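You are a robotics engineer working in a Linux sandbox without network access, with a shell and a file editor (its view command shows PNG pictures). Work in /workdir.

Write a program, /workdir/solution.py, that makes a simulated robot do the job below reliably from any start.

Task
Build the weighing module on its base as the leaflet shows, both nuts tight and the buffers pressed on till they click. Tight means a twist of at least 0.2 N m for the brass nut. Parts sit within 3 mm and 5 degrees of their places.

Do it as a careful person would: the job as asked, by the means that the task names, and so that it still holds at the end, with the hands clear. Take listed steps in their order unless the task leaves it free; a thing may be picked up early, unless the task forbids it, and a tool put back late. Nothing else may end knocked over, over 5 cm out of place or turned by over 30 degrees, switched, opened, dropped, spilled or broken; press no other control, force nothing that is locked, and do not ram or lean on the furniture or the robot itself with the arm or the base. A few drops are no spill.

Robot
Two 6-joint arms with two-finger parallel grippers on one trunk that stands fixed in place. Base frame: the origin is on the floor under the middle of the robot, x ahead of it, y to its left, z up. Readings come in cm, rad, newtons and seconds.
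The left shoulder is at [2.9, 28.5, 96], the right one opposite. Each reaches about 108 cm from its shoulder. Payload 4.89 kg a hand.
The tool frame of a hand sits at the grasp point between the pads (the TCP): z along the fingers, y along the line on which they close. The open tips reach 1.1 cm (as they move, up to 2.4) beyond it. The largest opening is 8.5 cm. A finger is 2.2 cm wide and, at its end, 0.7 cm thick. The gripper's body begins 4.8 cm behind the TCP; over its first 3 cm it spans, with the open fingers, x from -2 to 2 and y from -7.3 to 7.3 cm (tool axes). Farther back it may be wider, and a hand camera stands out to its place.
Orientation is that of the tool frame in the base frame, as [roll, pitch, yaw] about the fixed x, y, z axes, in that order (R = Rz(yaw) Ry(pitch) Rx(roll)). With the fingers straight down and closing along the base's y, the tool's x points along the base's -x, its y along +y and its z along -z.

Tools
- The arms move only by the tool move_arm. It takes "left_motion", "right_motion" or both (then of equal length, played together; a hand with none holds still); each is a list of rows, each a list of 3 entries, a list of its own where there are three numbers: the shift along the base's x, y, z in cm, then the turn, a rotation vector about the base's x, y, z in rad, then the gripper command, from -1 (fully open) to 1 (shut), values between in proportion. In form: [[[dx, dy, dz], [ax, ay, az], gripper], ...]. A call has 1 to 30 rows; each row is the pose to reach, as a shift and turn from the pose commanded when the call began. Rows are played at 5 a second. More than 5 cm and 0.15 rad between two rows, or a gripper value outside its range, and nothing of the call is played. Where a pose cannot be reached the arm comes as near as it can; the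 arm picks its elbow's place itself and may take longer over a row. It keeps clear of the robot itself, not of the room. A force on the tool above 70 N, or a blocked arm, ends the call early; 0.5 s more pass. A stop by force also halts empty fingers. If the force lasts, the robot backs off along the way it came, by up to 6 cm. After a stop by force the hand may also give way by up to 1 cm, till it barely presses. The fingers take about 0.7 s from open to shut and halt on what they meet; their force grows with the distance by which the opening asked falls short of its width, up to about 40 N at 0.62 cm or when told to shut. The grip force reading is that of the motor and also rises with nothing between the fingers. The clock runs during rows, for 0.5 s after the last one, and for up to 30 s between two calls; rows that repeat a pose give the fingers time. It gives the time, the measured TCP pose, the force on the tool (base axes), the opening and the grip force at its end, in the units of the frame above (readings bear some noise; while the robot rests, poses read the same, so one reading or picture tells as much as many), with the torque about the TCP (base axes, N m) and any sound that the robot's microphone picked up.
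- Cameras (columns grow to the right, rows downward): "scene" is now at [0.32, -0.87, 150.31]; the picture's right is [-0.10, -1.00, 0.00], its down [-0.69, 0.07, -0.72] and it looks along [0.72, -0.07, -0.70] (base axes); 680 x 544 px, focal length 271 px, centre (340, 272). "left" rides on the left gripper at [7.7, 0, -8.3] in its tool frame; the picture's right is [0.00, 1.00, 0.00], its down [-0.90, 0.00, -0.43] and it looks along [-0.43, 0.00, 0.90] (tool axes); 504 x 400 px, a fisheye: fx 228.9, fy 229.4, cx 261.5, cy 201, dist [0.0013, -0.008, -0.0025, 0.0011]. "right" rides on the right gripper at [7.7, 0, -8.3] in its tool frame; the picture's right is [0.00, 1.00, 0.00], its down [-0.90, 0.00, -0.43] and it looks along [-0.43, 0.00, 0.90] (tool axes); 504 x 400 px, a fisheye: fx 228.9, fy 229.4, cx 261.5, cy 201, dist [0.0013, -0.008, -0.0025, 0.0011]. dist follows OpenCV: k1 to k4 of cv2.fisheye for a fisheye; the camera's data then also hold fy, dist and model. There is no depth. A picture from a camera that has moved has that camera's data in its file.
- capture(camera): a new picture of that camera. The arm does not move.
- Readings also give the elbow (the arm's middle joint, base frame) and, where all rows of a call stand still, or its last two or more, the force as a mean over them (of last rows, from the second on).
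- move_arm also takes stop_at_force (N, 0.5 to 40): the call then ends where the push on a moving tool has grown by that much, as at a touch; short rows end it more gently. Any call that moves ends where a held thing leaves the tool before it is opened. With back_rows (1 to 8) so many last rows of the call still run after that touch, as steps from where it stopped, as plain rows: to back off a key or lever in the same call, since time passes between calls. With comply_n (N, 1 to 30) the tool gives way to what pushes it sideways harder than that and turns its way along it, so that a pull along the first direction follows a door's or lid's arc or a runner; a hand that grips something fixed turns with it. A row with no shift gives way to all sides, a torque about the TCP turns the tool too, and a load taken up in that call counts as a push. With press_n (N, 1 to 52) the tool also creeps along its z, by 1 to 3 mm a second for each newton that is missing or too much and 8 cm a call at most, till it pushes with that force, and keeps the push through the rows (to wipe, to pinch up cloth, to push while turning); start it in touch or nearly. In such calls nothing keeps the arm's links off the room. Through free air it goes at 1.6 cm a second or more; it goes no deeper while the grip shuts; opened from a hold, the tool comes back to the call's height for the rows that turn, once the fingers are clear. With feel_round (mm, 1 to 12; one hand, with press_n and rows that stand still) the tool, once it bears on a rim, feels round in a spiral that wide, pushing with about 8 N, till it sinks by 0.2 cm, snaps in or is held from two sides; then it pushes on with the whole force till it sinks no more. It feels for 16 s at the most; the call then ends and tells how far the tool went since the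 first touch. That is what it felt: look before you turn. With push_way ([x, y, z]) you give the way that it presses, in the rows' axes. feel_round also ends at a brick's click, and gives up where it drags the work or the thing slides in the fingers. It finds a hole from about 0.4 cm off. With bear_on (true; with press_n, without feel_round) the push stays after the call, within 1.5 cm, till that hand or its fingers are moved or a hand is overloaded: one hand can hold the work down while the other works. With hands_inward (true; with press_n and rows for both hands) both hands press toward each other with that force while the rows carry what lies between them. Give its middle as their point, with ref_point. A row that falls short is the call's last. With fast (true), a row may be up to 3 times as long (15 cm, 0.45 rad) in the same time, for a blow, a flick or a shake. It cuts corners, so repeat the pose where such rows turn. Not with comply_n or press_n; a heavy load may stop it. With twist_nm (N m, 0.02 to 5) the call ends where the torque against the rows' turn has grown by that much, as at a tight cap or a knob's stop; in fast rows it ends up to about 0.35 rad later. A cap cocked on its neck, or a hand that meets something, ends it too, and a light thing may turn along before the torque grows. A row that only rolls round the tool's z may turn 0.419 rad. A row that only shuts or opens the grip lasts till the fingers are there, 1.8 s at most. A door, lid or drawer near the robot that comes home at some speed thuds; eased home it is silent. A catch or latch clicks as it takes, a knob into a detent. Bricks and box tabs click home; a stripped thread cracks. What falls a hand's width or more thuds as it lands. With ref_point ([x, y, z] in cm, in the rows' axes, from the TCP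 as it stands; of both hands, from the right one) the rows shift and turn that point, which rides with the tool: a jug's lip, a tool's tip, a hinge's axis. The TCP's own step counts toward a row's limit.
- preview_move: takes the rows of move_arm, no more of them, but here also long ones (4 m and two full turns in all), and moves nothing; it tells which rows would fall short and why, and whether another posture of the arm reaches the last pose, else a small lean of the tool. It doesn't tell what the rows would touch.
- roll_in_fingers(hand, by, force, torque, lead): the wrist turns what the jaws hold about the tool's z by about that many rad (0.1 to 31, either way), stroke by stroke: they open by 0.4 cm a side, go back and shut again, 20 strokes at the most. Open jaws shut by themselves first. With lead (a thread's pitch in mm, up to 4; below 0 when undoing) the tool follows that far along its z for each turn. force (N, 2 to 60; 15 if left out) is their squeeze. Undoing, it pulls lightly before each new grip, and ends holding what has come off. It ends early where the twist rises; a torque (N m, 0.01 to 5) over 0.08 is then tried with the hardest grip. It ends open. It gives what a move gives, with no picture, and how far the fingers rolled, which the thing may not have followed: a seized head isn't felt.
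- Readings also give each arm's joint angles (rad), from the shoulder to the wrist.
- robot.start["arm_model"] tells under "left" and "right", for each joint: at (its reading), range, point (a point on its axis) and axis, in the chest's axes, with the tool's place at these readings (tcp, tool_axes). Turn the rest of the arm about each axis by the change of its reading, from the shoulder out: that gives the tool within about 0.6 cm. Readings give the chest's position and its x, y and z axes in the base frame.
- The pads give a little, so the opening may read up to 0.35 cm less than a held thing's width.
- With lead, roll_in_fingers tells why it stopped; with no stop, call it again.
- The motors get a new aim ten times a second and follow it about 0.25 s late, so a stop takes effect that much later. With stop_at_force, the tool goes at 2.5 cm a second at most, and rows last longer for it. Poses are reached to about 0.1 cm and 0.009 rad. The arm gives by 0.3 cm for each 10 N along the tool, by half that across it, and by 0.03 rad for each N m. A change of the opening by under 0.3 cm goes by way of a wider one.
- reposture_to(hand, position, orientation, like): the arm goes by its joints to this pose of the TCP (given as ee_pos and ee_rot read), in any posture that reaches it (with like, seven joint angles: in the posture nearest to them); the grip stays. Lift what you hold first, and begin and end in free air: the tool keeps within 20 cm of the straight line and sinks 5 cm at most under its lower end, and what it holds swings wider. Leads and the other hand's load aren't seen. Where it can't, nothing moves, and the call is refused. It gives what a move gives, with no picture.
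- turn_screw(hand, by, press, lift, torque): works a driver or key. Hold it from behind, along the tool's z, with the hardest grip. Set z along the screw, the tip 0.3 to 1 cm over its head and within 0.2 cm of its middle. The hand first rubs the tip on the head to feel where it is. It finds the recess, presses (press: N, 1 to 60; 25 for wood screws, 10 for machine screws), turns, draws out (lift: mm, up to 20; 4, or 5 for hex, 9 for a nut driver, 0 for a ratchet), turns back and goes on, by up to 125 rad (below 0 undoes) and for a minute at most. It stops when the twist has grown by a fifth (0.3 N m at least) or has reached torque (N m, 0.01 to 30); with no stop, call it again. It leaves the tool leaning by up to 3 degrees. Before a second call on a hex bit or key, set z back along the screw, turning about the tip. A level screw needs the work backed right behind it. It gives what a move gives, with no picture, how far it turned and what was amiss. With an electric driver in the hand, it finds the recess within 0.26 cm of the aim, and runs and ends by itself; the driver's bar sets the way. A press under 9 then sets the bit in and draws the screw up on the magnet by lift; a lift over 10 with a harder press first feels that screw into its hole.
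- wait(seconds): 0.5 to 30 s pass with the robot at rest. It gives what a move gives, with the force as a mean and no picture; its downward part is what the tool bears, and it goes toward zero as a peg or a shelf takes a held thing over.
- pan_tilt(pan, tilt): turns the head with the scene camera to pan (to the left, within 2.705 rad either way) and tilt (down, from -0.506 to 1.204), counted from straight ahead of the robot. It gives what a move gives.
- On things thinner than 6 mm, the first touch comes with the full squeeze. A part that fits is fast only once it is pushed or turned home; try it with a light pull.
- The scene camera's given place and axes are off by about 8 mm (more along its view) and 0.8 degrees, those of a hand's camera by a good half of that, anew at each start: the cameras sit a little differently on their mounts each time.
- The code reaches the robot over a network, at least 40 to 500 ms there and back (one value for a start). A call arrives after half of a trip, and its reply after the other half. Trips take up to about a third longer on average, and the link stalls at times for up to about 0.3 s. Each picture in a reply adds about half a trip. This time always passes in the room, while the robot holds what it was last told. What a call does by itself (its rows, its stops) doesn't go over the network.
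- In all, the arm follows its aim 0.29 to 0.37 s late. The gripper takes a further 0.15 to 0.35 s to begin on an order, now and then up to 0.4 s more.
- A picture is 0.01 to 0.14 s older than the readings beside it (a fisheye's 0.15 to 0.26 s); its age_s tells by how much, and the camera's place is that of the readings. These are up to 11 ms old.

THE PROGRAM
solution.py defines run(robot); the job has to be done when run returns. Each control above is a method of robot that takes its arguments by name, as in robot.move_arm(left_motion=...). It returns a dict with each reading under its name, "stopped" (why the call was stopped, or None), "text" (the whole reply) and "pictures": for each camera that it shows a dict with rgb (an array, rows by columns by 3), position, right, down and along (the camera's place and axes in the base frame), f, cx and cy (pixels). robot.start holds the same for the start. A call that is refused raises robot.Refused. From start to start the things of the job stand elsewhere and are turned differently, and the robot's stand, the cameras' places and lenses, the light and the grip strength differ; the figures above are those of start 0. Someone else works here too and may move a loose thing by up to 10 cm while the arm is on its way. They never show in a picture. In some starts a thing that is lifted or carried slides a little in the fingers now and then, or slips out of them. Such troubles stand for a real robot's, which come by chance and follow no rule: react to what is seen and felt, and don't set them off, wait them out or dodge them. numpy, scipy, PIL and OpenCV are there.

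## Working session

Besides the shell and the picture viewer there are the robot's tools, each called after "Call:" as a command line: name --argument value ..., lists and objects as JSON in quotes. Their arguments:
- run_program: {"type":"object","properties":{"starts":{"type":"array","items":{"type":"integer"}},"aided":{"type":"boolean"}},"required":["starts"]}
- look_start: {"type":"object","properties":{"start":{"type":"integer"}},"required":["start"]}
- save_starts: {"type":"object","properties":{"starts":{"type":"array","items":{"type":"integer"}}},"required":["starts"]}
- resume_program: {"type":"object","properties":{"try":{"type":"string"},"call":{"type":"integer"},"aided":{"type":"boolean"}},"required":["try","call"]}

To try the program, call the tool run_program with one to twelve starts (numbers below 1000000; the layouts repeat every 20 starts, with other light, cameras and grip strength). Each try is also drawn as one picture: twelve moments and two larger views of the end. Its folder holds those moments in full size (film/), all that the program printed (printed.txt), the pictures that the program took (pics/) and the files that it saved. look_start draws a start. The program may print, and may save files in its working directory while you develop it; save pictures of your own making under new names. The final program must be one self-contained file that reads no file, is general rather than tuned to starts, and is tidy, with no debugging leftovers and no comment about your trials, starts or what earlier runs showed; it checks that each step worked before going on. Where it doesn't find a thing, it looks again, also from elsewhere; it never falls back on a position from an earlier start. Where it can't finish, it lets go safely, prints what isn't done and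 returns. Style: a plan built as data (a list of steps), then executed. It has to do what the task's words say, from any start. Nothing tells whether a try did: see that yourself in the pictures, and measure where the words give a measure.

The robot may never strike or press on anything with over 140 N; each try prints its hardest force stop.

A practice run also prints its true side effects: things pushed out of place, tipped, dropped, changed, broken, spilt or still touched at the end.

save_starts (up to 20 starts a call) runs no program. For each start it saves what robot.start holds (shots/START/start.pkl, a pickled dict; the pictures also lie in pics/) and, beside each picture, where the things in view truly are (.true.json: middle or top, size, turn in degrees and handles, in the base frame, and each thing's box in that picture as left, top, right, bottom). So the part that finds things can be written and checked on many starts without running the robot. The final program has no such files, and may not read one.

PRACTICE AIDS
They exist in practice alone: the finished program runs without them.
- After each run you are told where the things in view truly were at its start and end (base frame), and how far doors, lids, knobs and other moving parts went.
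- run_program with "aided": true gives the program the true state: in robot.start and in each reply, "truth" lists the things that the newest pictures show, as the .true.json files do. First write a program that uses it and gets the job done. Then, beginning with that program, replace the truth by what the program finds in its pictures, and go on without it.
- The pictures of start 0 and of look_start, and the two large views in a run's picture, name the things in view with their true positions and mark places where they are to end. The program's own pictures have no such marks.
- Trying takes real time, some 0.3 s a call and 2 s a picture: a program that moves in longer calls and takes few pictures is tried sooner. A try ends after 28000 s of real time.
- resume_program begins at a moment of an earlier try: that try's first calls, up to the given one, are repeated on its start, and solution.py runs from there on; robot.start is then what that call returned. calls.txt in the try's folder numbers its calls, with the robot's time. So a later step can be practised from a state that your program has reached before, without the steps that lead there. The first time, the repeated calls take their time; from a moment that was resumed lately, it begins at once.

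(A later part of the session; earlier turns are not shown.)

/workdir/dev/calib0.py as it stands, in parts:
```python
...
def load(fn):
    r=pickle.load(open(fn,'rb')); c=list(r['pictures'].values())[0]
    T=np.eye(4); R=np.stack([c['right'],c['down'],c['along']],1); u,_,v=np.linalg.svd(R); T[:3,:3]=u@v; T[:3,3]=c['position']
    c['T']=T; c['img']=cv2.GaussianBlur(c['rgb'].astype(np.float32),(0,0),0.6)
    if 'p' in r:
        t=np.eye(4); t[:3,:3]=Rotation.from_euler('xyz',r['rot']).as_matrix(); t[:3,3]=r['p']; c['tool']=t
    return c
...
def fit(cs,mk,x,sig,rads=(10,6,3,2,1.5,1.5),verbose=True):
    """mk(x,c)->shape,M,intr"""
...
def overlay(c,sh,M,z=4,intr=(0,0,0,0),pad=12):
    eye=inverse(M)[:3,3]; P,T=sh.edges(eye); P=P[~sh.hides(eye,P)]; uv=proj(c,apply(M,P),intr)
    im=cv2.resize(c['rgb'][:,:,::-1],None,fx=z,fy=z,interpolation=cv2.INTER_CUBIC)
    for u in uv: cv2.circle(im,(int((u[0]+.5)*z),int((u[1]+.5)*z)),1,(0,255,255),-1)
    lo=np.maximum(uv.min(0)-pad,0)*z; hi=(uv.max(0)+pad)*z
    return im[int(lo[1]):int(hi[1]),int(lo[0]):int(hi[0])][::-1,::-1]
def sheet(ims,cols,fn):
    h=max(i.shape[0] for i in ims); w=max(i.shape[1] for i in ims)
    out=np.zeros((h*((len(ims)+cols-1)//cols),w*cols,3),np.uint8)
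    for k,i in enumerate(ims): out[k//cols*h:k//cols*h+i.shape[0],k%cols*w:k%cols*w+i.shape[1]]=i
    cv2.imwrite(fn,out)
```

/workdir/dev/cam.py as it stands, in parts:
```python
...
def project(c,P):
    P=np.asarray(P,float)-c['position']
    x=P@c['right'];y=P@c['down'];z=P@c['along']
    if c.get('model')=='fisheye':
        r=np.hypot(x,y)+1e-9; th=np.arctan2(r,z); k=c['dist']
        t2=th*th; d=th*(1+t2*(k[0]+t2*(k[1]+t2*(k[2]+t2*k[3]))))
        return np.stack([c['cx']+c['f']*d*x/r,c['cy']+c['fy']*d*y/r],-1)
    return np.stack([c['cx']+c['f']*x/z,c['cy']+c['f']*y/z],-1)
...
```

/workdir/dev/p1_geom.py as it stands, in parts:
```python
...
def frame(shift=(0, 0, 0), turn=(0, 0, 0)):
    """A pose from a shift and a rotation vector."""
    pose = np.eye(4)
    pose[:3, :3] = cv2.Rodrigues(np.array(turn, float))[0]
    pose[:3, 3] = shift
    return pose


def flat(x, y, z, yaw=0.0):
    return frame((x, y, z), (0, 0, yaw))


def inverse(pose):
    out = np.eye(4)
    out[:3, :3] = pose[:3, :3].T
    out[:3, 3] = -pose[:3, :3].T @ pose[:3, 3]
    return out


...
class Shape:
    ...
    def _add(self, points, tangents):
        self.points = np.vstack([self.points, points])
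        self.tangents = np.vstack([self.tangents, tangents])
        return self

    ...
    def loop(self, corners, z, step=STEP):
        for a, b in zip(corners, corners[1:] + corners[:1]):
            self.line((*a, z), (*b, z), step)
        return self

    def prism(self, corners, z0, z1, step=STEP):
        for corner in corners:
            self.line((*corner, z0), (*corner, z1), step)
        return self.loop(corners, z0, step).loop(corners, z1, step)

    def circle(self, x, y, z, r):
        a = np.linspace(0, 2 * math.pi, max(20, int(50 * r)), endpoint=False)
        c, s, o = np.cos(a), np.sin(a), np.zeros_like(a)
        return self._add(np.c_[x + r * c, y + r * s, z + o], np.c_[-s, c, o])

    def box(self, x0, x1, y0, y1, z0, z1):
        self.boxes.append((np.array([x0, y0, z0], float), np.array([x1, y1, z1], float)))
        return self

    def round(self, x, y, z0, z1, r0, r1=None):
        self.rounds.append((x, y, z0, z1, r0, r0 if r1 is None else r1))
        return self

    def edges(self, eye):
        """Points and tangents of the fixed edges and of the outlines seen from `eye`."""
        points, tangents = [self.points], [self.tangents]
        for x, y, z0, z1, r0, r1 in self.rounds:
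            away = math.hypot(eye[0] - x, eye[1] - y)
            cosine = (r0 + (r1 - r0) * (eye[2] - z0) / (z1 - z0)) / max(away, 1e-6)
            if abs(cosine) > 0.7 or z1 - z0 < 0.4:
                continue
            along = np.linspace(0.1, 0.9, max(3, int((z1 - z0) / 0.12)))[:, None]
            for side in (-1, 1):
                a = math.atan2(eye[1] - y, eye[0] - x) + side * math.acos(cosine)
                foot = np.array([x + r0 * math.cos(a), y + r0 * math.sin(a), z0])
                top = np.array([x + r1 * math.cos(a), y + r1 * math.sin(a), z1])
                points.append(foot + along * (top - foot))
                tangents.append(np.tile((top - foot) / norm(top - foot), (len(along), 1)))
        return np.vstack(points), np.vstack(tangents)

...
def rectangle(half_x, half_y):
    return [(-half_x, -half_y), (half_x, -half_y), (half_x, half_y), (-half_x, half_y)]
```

View /workdir/v/z.png

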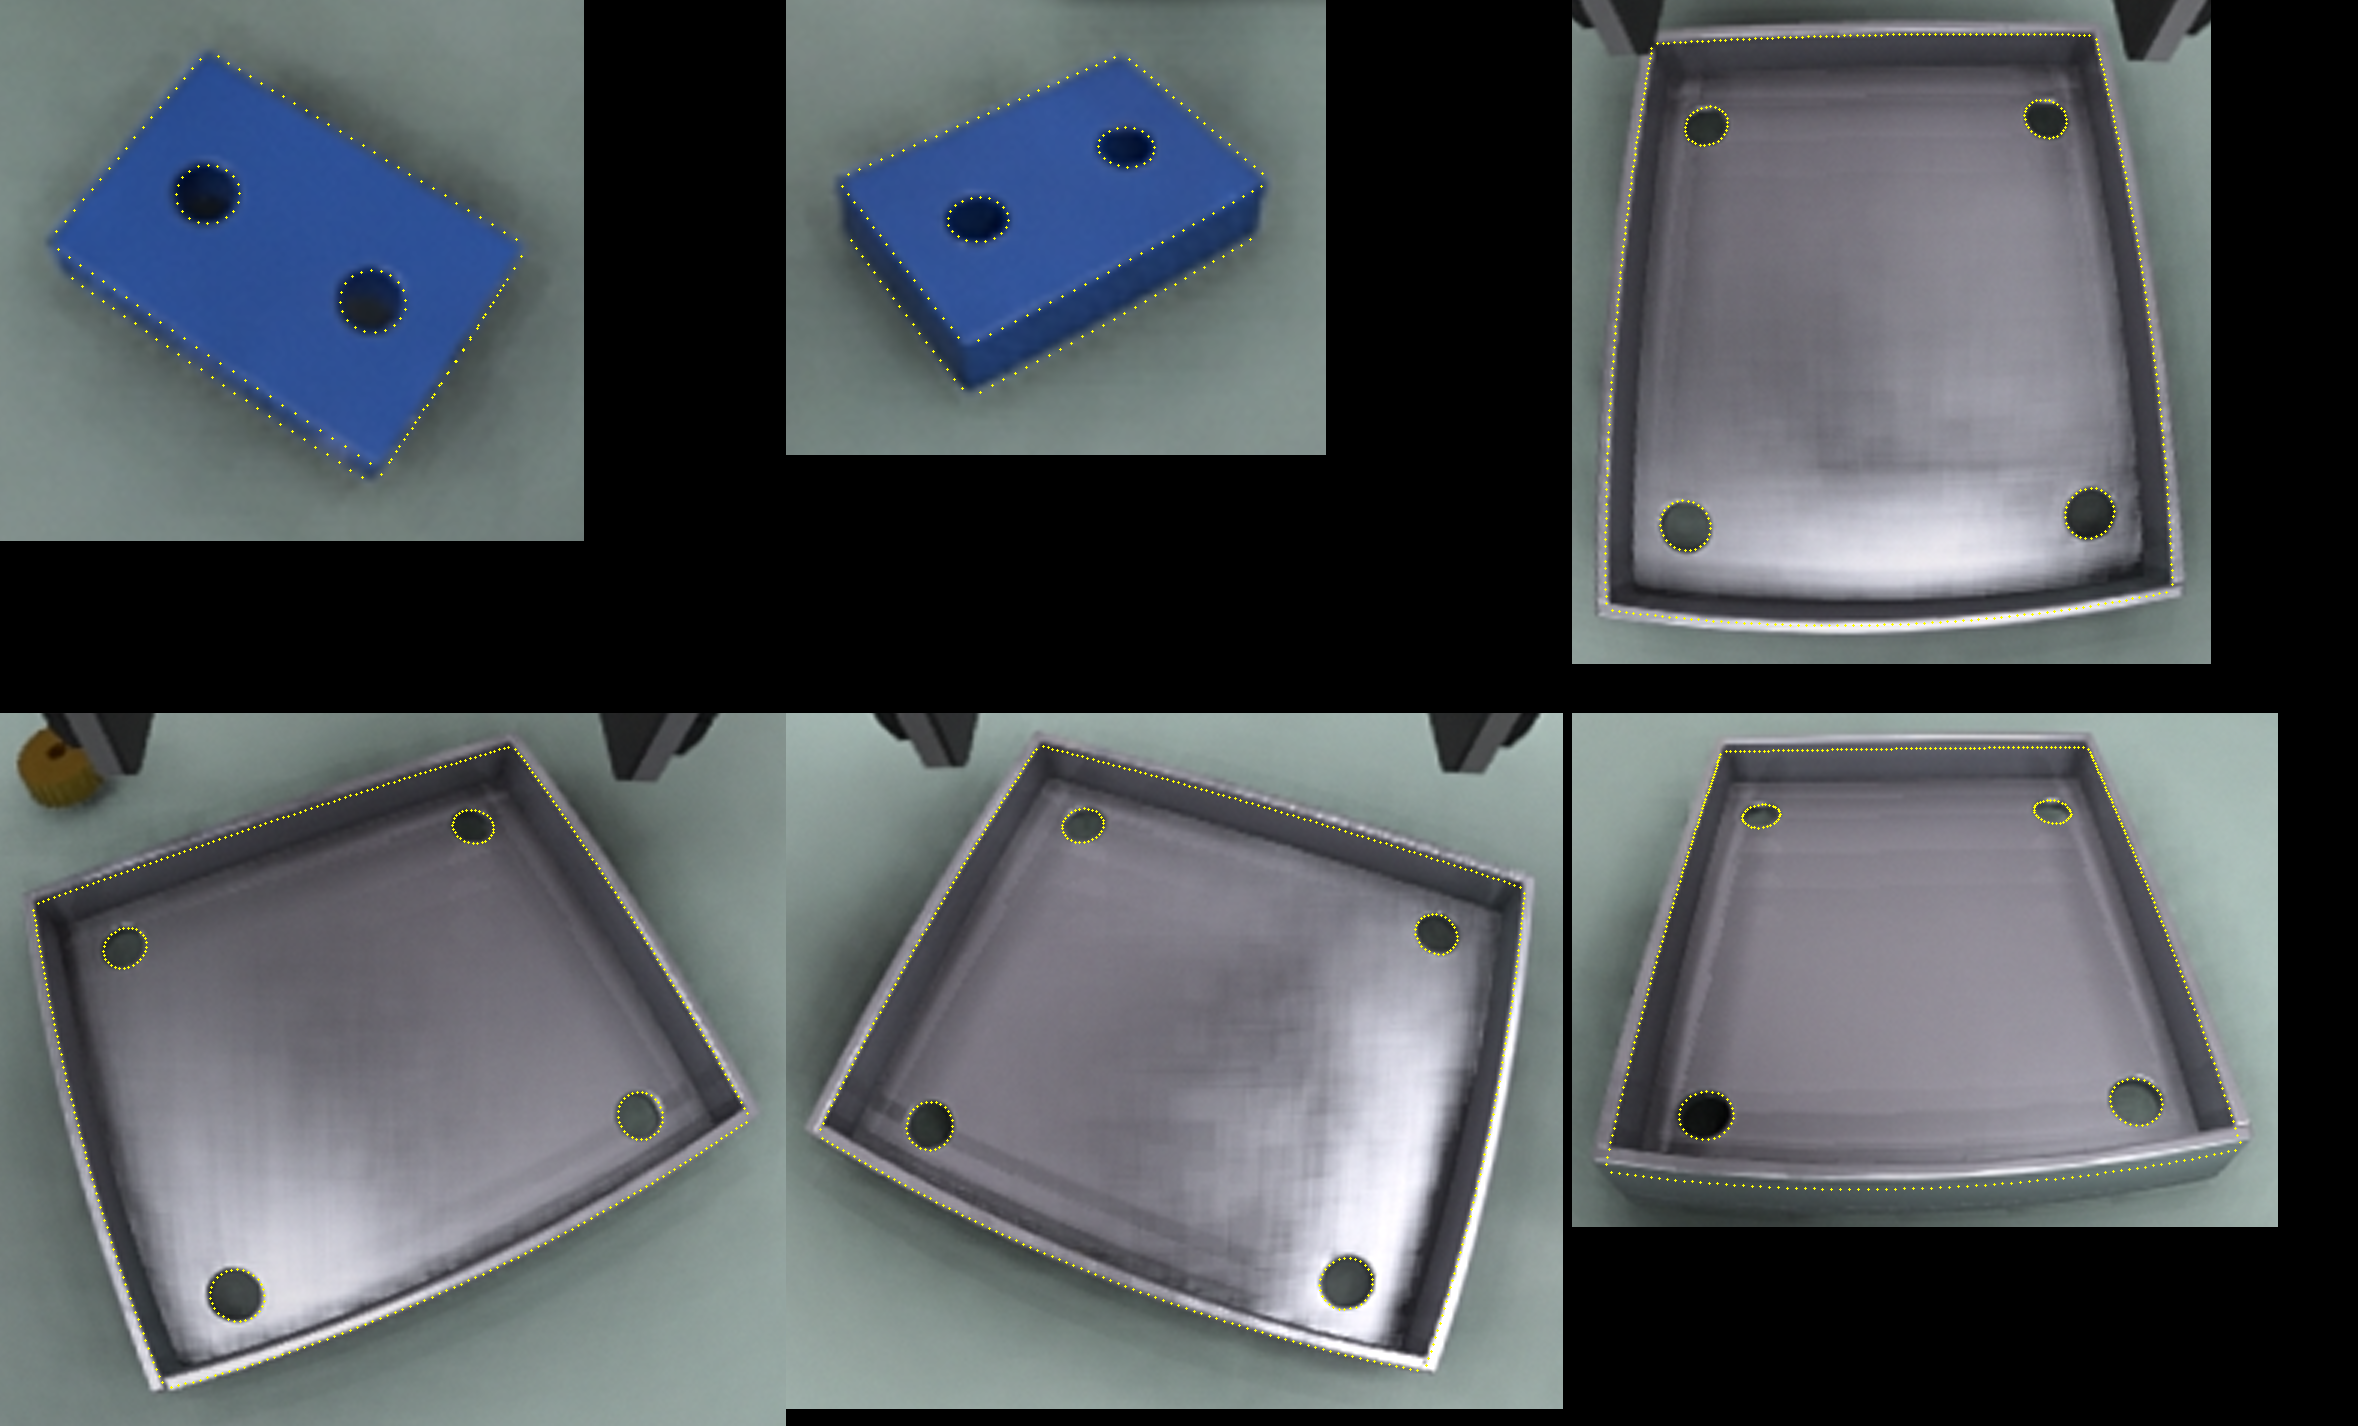

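```bash
cd /workdir/dev && cat > c3.py <<'E'
from calib0 import *
np.set_printoptions(precision=3,suppress=True,linewidth=150)
L=lambda n,k:[load(f'/workdir/runs/004_start0/{n}{i}.pkl') for i in range(k)]
D=frame([0.3036,0.1309,-0.3337],[0.0001,0.0081,-0.0084]); Z=(0,0,0,0)
out=[]
def run(name,cs,model,p0,d0,ds,rads=(4,3,2,1.5),ps=(1,1,.05,.1),z=3,show=(0,3)):
    x,e=fit(cs,lambda x,c:(model(x[4:]),inverse(c['T']@D)@flat(*x[:4]),Z),list(p0)+list(d0),list(ps)+list(ds),rads=rads)
    print(name,x[:4],x[4:],e[4:])
    out.extend(overlay(cs[i],model(x[4:]),inverse(cs[i]['T']@D)@flat(*x[:4]),z=z,pad=6) for i in show)
def pins(d):
    s=Shape()
    s.round(d[0],d[5],0,d[2]-0.15,d[4]).round(d[1],d[5],0,d[3]-0.15,d[4]).circle(d[0],d[5],d[2],0.17).circle(d[1],d[5],d[3],0.17).circle(d[0],d[5],0,d[4]).circle(d[1],d[5],0,d[4])
    return s
run('pins',L('pins',4),pins,[85.266,-11.017,75.335,-1.5715],[-7.6,-5.4,4.2,2.2,0.3,0],[.5,.5,.3,.5,.05,.1],ps=[1e-4]*4,z=5,show=(0,1),rads=(5,4,3,2,1.5))
def buf(d):
    s=Shape().round(0,0,0,d[0],d[1]).circle(0,0,0,d[1]).circle(0,0,d[0],d[1]).round(0,0,d[0],3.1,d[2],d[3]).circle(0,0,3.1,d[3]); s.sil=True
    return s
run('buf',L('buf',4),buf,[65.1,-32.4,74.03,0],[2.1,0.9,0.52,0.2],[.3,.05,.1,.1],z=6,show=(2,3))
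def nut(d):
    s=Shape().round(0,0,0,d[0],d[1]).circle(0,0,0,d[1]).circle(0,0,d[0],d[1]).circle(0,0,d[0],d[2])
    return s
run('nut',L('nut',4),nut,[69.9,-18.9,74.03,0],[1.6,1.33,0.3],[.1,.05,.05],z=6,show=(0,3))
sheet(out,6,'/workdir/v/z.png'); out=[]
def cell(d):
    s=Shape().loop(rectangle(6.7,1.5),d[0]).loop(rectangle(6.7,1.5),0).box(-6.7,6.7,-1.5,1.5,0,d[0]).circle(d[1],0,d[0],.36).circle(d[2],0,d[0],.36)
    s.round(d[3],0,d[0],d[5]-.15,.3).round(d[4],0,d[0],d[6]-.15,.3).circle(d[3],0,d[5],.2).circle(d[4],0,d[6],.17)
    return s
def carr(d):
    a,b,h,w,m=5.8,5.4,d[0],d[1],d[2]
    C=[(-a,-b),(-a+w,-b),(-a+w,-m),(a-w,-m),(a-w,-b),(a,-b),(a,b),(a-w,b),(a-w,m),(-a+w,m),(-a+w,b),(-a,b)]
    s=Shape().loop(C,0,0.3).loop(C,h,0.3).box(-a,-a+w,-b,b,0,h).box(a-w,a,-b,b,0,h).box(-a,a,-m,m,0,h)
    for x in(-2.2,0,2.2): s.circle(x,0,h,.36)
    for i in(-1,1):
        for j in(-1,1): s.round(i*d[3],j*d[4],h,1.85,.3)
    return s
c1=L('cell',6); c2=L('carr',4)
for c in c1:c['k']=0
for c in c2:c['k']=1
def mk(x,c):
    if c['k']==0: return cell(x[14:21]),inverse(c['T']@frame(x[:3],x[3:6]))@flat(*x[6:10]),Z
    return carr(x[21:26]),inverse(c['T']@frame(x[:3],x[3:6]))@flat(*x[10:14]),Z
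x,e=fit(c1+c2,mk,[0]*6+[74.1,14,74.02,np.radians(-130),99.1,19.9,74.02,np.radians(83)]+[2.2,-5.4,-3.2,5.3,3.1,5.1,3.7]+[1,1.6,1.5,5,4.5],[.5]*3+[.01]*3+[.1,.1,.02,.02]*2+[.2]*7+[.05]*5,rads=(10,8,6,4,3,2,1.5))
print(x[:6],x[6:14],x[14:21],x[21:],sep='\n')
sheet([overlay(c,*mk(x,c)[:2],z=2,pad=5) for c in c1+c2[:3]],3,'/workdir/v/z2.png')
E
python3 c3.py
```

```text
n 117 med 0.375 rms 0.652
pins [ 85.266 -11.017  75.335  -1.571] [-7.556 -5.301  4.269  2.261  0.262 -0.048] [0.018 0.026 0.036 0.05  0.016 0.015]
n 348 med 0.199 rms 0.351
buf [ 65.119 -32.436  74.072  -0.   ] [2.116 0.884 0.525 0.212] [0.037 0.005 0.098 0.024]
n 477 med 0.285 rms 0.584
nut [ 69.96  -18.887  74.034   0.001] [1.62  1.324 0.318] [0.034 0.004 0.01 ]
n 3395 med 0.273 rms 0.546
[ 0.019 -0.116  0.393 -0.006  0.002 -0.008]
[74.187 14.048 74.    -2.263 99.107 19.958 74.053  1.449]
[ 2.179 -5.376 -3.178  5.281  3.078  5.1    3.721]
[0.94  1.563 1.507 5.026 4.526]
```

View /workdir/v/z.png

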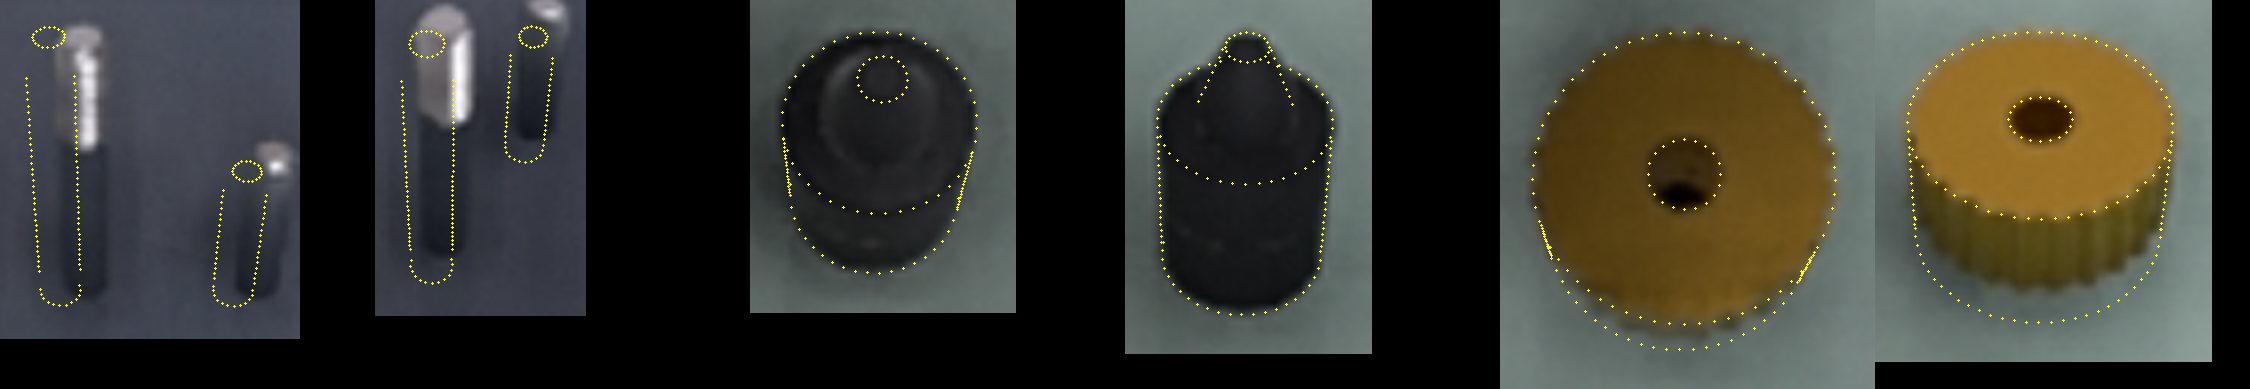

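View /workdir/v/z2.png

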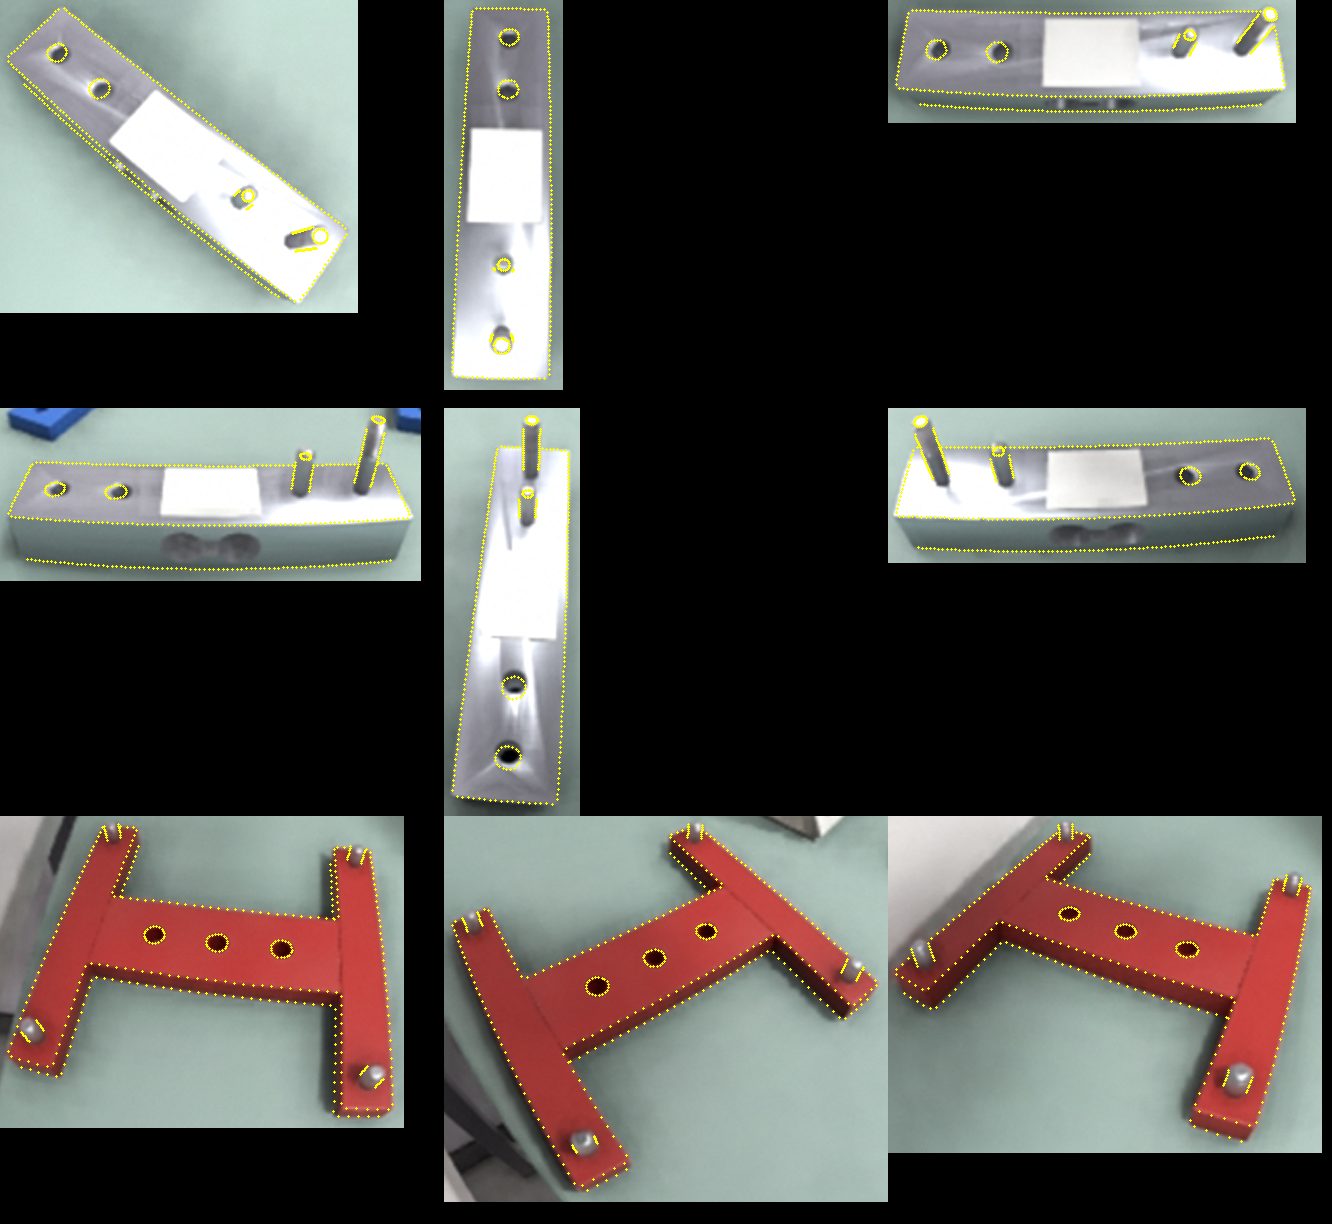

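```bash
cd /workdir/dev && python3 - <<'E'
s=open('c3.py').read()
s=s[:s.index("def cell(d)")].replace("[-7.6,-5.4,4.2,2.2,0.3,0]","[-7.1,-4.9,4.2,2.2,0.3,0]").replace("def nut(d):\n    s=Shape().round(0,0,0,d[0],d[1]).circle(0,0,0,d[1])","def nut(d):\n    s=Shape().round(0,0,d[3],d[0],d[1]).circle(0,0,d[3],d[1])").replace("[1.6,1.33,0.3],[.1,.05,.05]","[1.6,1.33,0.3,.4],[.1,.05,.05,.2]").replace("sheet(out,6,'/workdir/v/z.png'); out=[]","")
s+='''
def hexa(d):
    s=Shape(); C=[(d[0]+d[2]*np.cos(a+d[3]),d[4]+d[2]*np.sin(a+d[3])) for a in np.arange(6)*np.pi/3]
    for a,b in zip(C,C[1:]+C[:1]):
        a=np.array(a);b=np.array(b); t=np.array([.3,.5,.7])[:,None]; s._add(np.c_[a+t*(b-a),[d[1]]*3],np.tile(np.r_[(b-a)/d[2],0],(3,1)))
    return s
run('hex',L('cal',10),hexa,[85.266,-11.017,75.335,-1.5715],[3.5,0.9,0.69,np.pi/6,0],[.5,.3,.1,.3,.1],ps=[1e-4]*4,z=5,show=(0,),rads=(5,4,3,2,1.5))
sheet(out[:2]+out[5:],4,'/workdir/v/z.png')
MOUNT=np.eye(4); MOUNT[:3,:]=[[0,-0.9020,-0.4318,7.67],[1,0,0,-0.0],[0,-0.4318,0.9020,-8.32]]
ims=[]
for n,w in [('cal0',8.52),('g-0.5',6.4),('g+0.0',4.2),('g+0.4',2.52),('g+1.0',0.0)]:
    c=load(f'/workdir/runs/004_start0/{n}.pkl')
    tip=1.1+5.7*(np.sqrt(1-((w/2-0.55)/5.7)**2)-np.sqrt(1-(3.71/5.7)**2))*0.95
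    s=Shape()
    for k in(-1,1): s.prism([(-1.1,k*w/2),(1.1,k*w/2),(1.1,k*(w/2+.7)),(-1.1,k*(w/2+.7))],tip-3.75,tip)
    print(w,tip)
    im=overlay(c,s,inverse(MOUNT@D),z=2,pad=22); ims.append(im)
sheet(ims,3,'/workdir/v/z2.png')
'''
open('c4.py','w').write(s)
E
python3 c4.py
```

```text
n 394 med 0.998 rms 0.874
pins [ 85.266 -11.017  75.335  -1.572] [-7.1 -4.9  4.2  2.2  0.3  0. ] [0.5  0.5  0.3  0.5  0.05 0.1 ]
n 348 med 0.199 rms 0.351
buf [ 65.119 -32.436  74.072  -0.   ] [2.116 0.884 0.525 0.212] [0.037 0.005 0.098 0.024]
n 490 med 0.329 rms 0.601
nut [ 69.961 -18.888  74.092   0.   ] [1.6  1.33 0.3  0.4 ] [0.1  0.05 0.05 0.2 ]
n 180 med 0.174 rms 0.313
hex [ 85.266 -11.017  75.335  -1.572] [ 3.212  1.085  0.707  0.525 -0.017] [0.013 0.032 0.01  0.07  0.016]
8.52 1.1
6.4 1.7832306594496825
4.2 2.199970879818527
2.52 2.3618513136091073
0.0 2.3787565849649948
```

View /workdir/v/z.png

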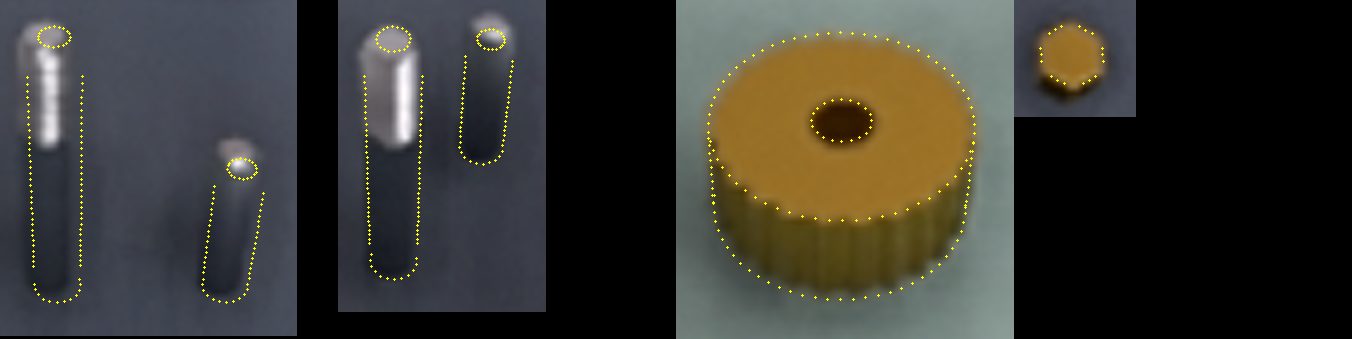

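View /workdir/v/z2.png

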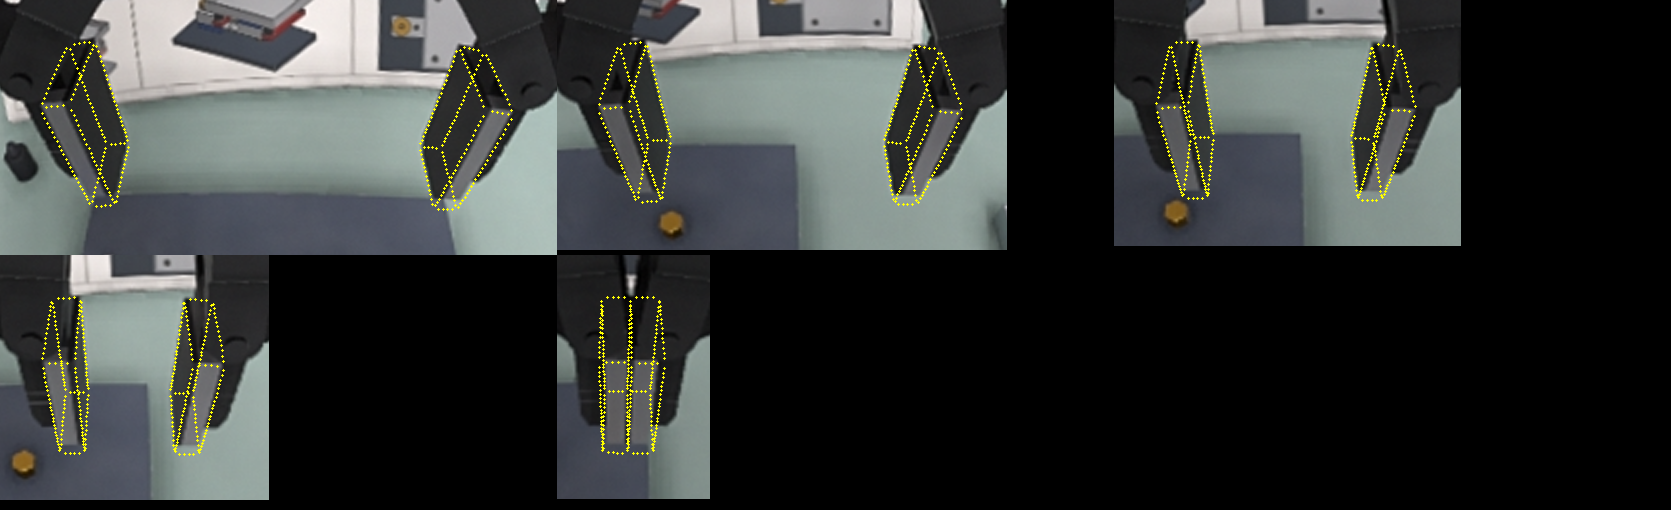

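```bash
cd /workdir/dev && sed -i 's/np.linspace(0.1, 0.9, max(3, int((z1 - z0) \/ 0.12)))/np.linspace(0.1, 0.9, 10)/' p1_geom.py && sed -i 's/\[-7.1,-4.9,4.2,2.2,0.3,0\]/[-7.2,-5.0,4.2,2.4,0.3,0]/' c4.py && python3 c4.py | head -8
```

```text
n 357 med 0.41 rms 0.639
pins [ 85.266 -11.017  75.335  -1.572] [-7.206 -4.986  4.256  2.506  0.28  -0.007] [0.008 0.009 0.018 0.023 0.006 0.008]
n 296 med 0.184 rms 0.348
buf [ 65.121 -32.436  74.067  -0.   ] [2.123 0.885 0.538 0.215] [0.038 0.006 0.094 0.023]
n 497 med 0.264 rms 0.463
nut [ 69.961 -18.889  74.041  -0.   ] [1.608 1.324 0.319 0.544] [0.045 0.004 0.01  0.05 ]
n 180 med 0.174 rms 0.313
hex [ 85.266 -11.017  75.335  -1.572] [ 3.212  1.085  0.707  0.525 -0.017] [0.013 0.032 0.01  0.07  0.016]
```

View /workdir/v/z.png

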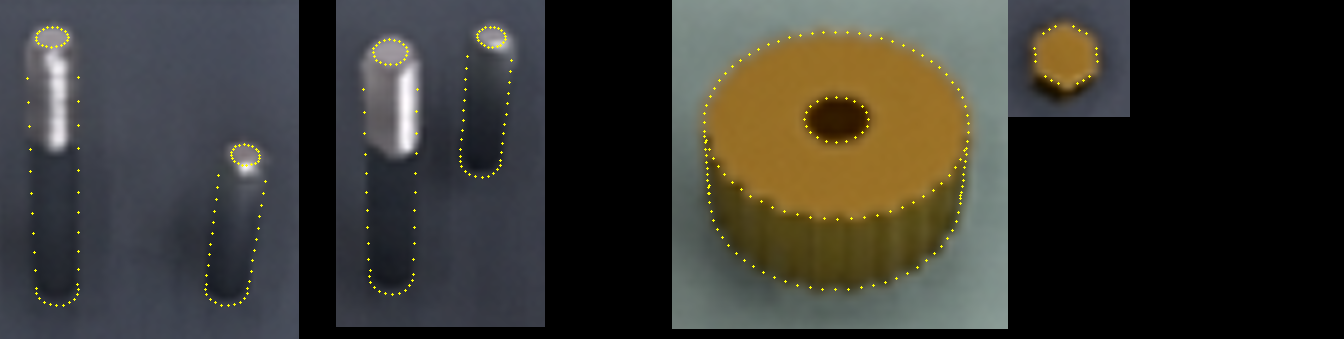

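```bash
cd /workdir
cat > dev/col.py <<'E'
import sys; sys.path.insert(0,'/workdir/dev')
from cam import *
import json,collections
np.set_printoptions(precision=2,suppress=True,linewidth=150)
S=collections.defaultdict(list); ims=[]
for s in range(20):
    st=pickle.load(open(f'/workdir/shots/{s}/start.pkl','rb'))
    for h in('left','right'):
        c=st['pictures'][h]; im=c['rgb'].astype(float)
        gx,gy=np.meshgrid(np.arange(63,75,.5),np.arange(-50,15,.5)); uv=project(c,np.stack([gx,gy,gx*0+74],-1)).reshape(-1,2)
        uv=uv[(np.hypot(uv[:,0]-261,uv[:,1]-201)<150)&(uv[:,1]<235)].astype(int)
        if len(uv)<50: continue
        t=np.median(im[uv[:,1],uv[:,0]],0); S['table'].append(t)
        ims.append(cv2.resize(c['rgb'][150:330,60:460,::-1],None,fx=.6,fy=.6,interpolation=cv2.INTER_AREA))
        for th in json.load(open(f'/workdir/shots/{s}/pics/000_{h}.true.json'))['things']:
            if 'plug' in th['name'] or 'box' not in th: continue
            b=th['box']; u=((b[0]+b[2])//2,(b[1]+b[3])//2)
            if np.hypot(u[0]-261,u[1]-201)>190 or (u[1]>235 and not 190<u[0]<330) or u[1]>330: continue
            px=im[u[1]-3:u[1]+4,u[0]-3:u[0]+4].reshape(-1,3)
            v=np.median(px,0); l=np.log((v+8)/(t+8)); S[th['name']].append([l[0]-l[1],l[2]-l[1],l.mean()])
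for k,v in S.items(): print(k,len(v)); print(np.percentile(v,[0,10,50,90,100],axis=0).T)
cv2.imwrite('/workdir/v/z.png',np.vstack([np.hstack(ims[i*6:i*6+6]) for i in range(len(ims)//6)]))
E
python3 dev/col.py
```

```text
table 39
[[ 63.  140.4 155.  173.4 200. ]
 [ 68.  151.4 168.5 192.4 224. ]
 [ 63.  134.4 164.  183.2 217. ]]
spacer block 48
[[-0.43 -0.41 -0.36 -0.3  -0.17]
 [ 0.44  0.53  0.57  0.59  0.61]
 [-0.54 -0.47 -0.4  -0.32 -0.26]]
load cell 24
[[ 0.07  0.08  0.11  0.12  0.13]
 [ 0.01  0.02  0.03  0.06  0.06]
 [-0.38 -0.11  0.31  0.37  0.41]]
pan carrier 20
[[ 1.    1.02  1.06  1.1   1.11]
 [-0.02 -0.02 -0.01  0.    0.01]
 [-0.69 -0.68 -0.64 -0.61 -0.6 ]]
brass nut 45
[[ 0.29  0.33  0.36  0.39  0.4 ]
 [-0.96 -0.89 -0.84 -0.73 -0.66]
 [-0.87 -0.72 -0.61 -0.53 -0.44]]
pan buffer 86
[[-0.07  0.02  0.06  0.08  0.12]
 [-0.01  0.04  0.07  0.09  0.12]
 [-1.61 -1.41 -1.28 -1.18 -1.09]]
weighing pan 19
[[ 0.11  0.11  0.12  0.13  0.14]
 [ 0.07  0.08  0.09  0.1   0.11]
 [-0.2  -0.17 -0.11 -0.03 -0.02]]
module base 2
[[ 0.03  0.03  0.03  0.03  0.03]
 [ 0.16  0.16  0.16  0.16  0.16]
 [-0.54 -0.53 -0.52 -0.51 -0.5 ]]
```

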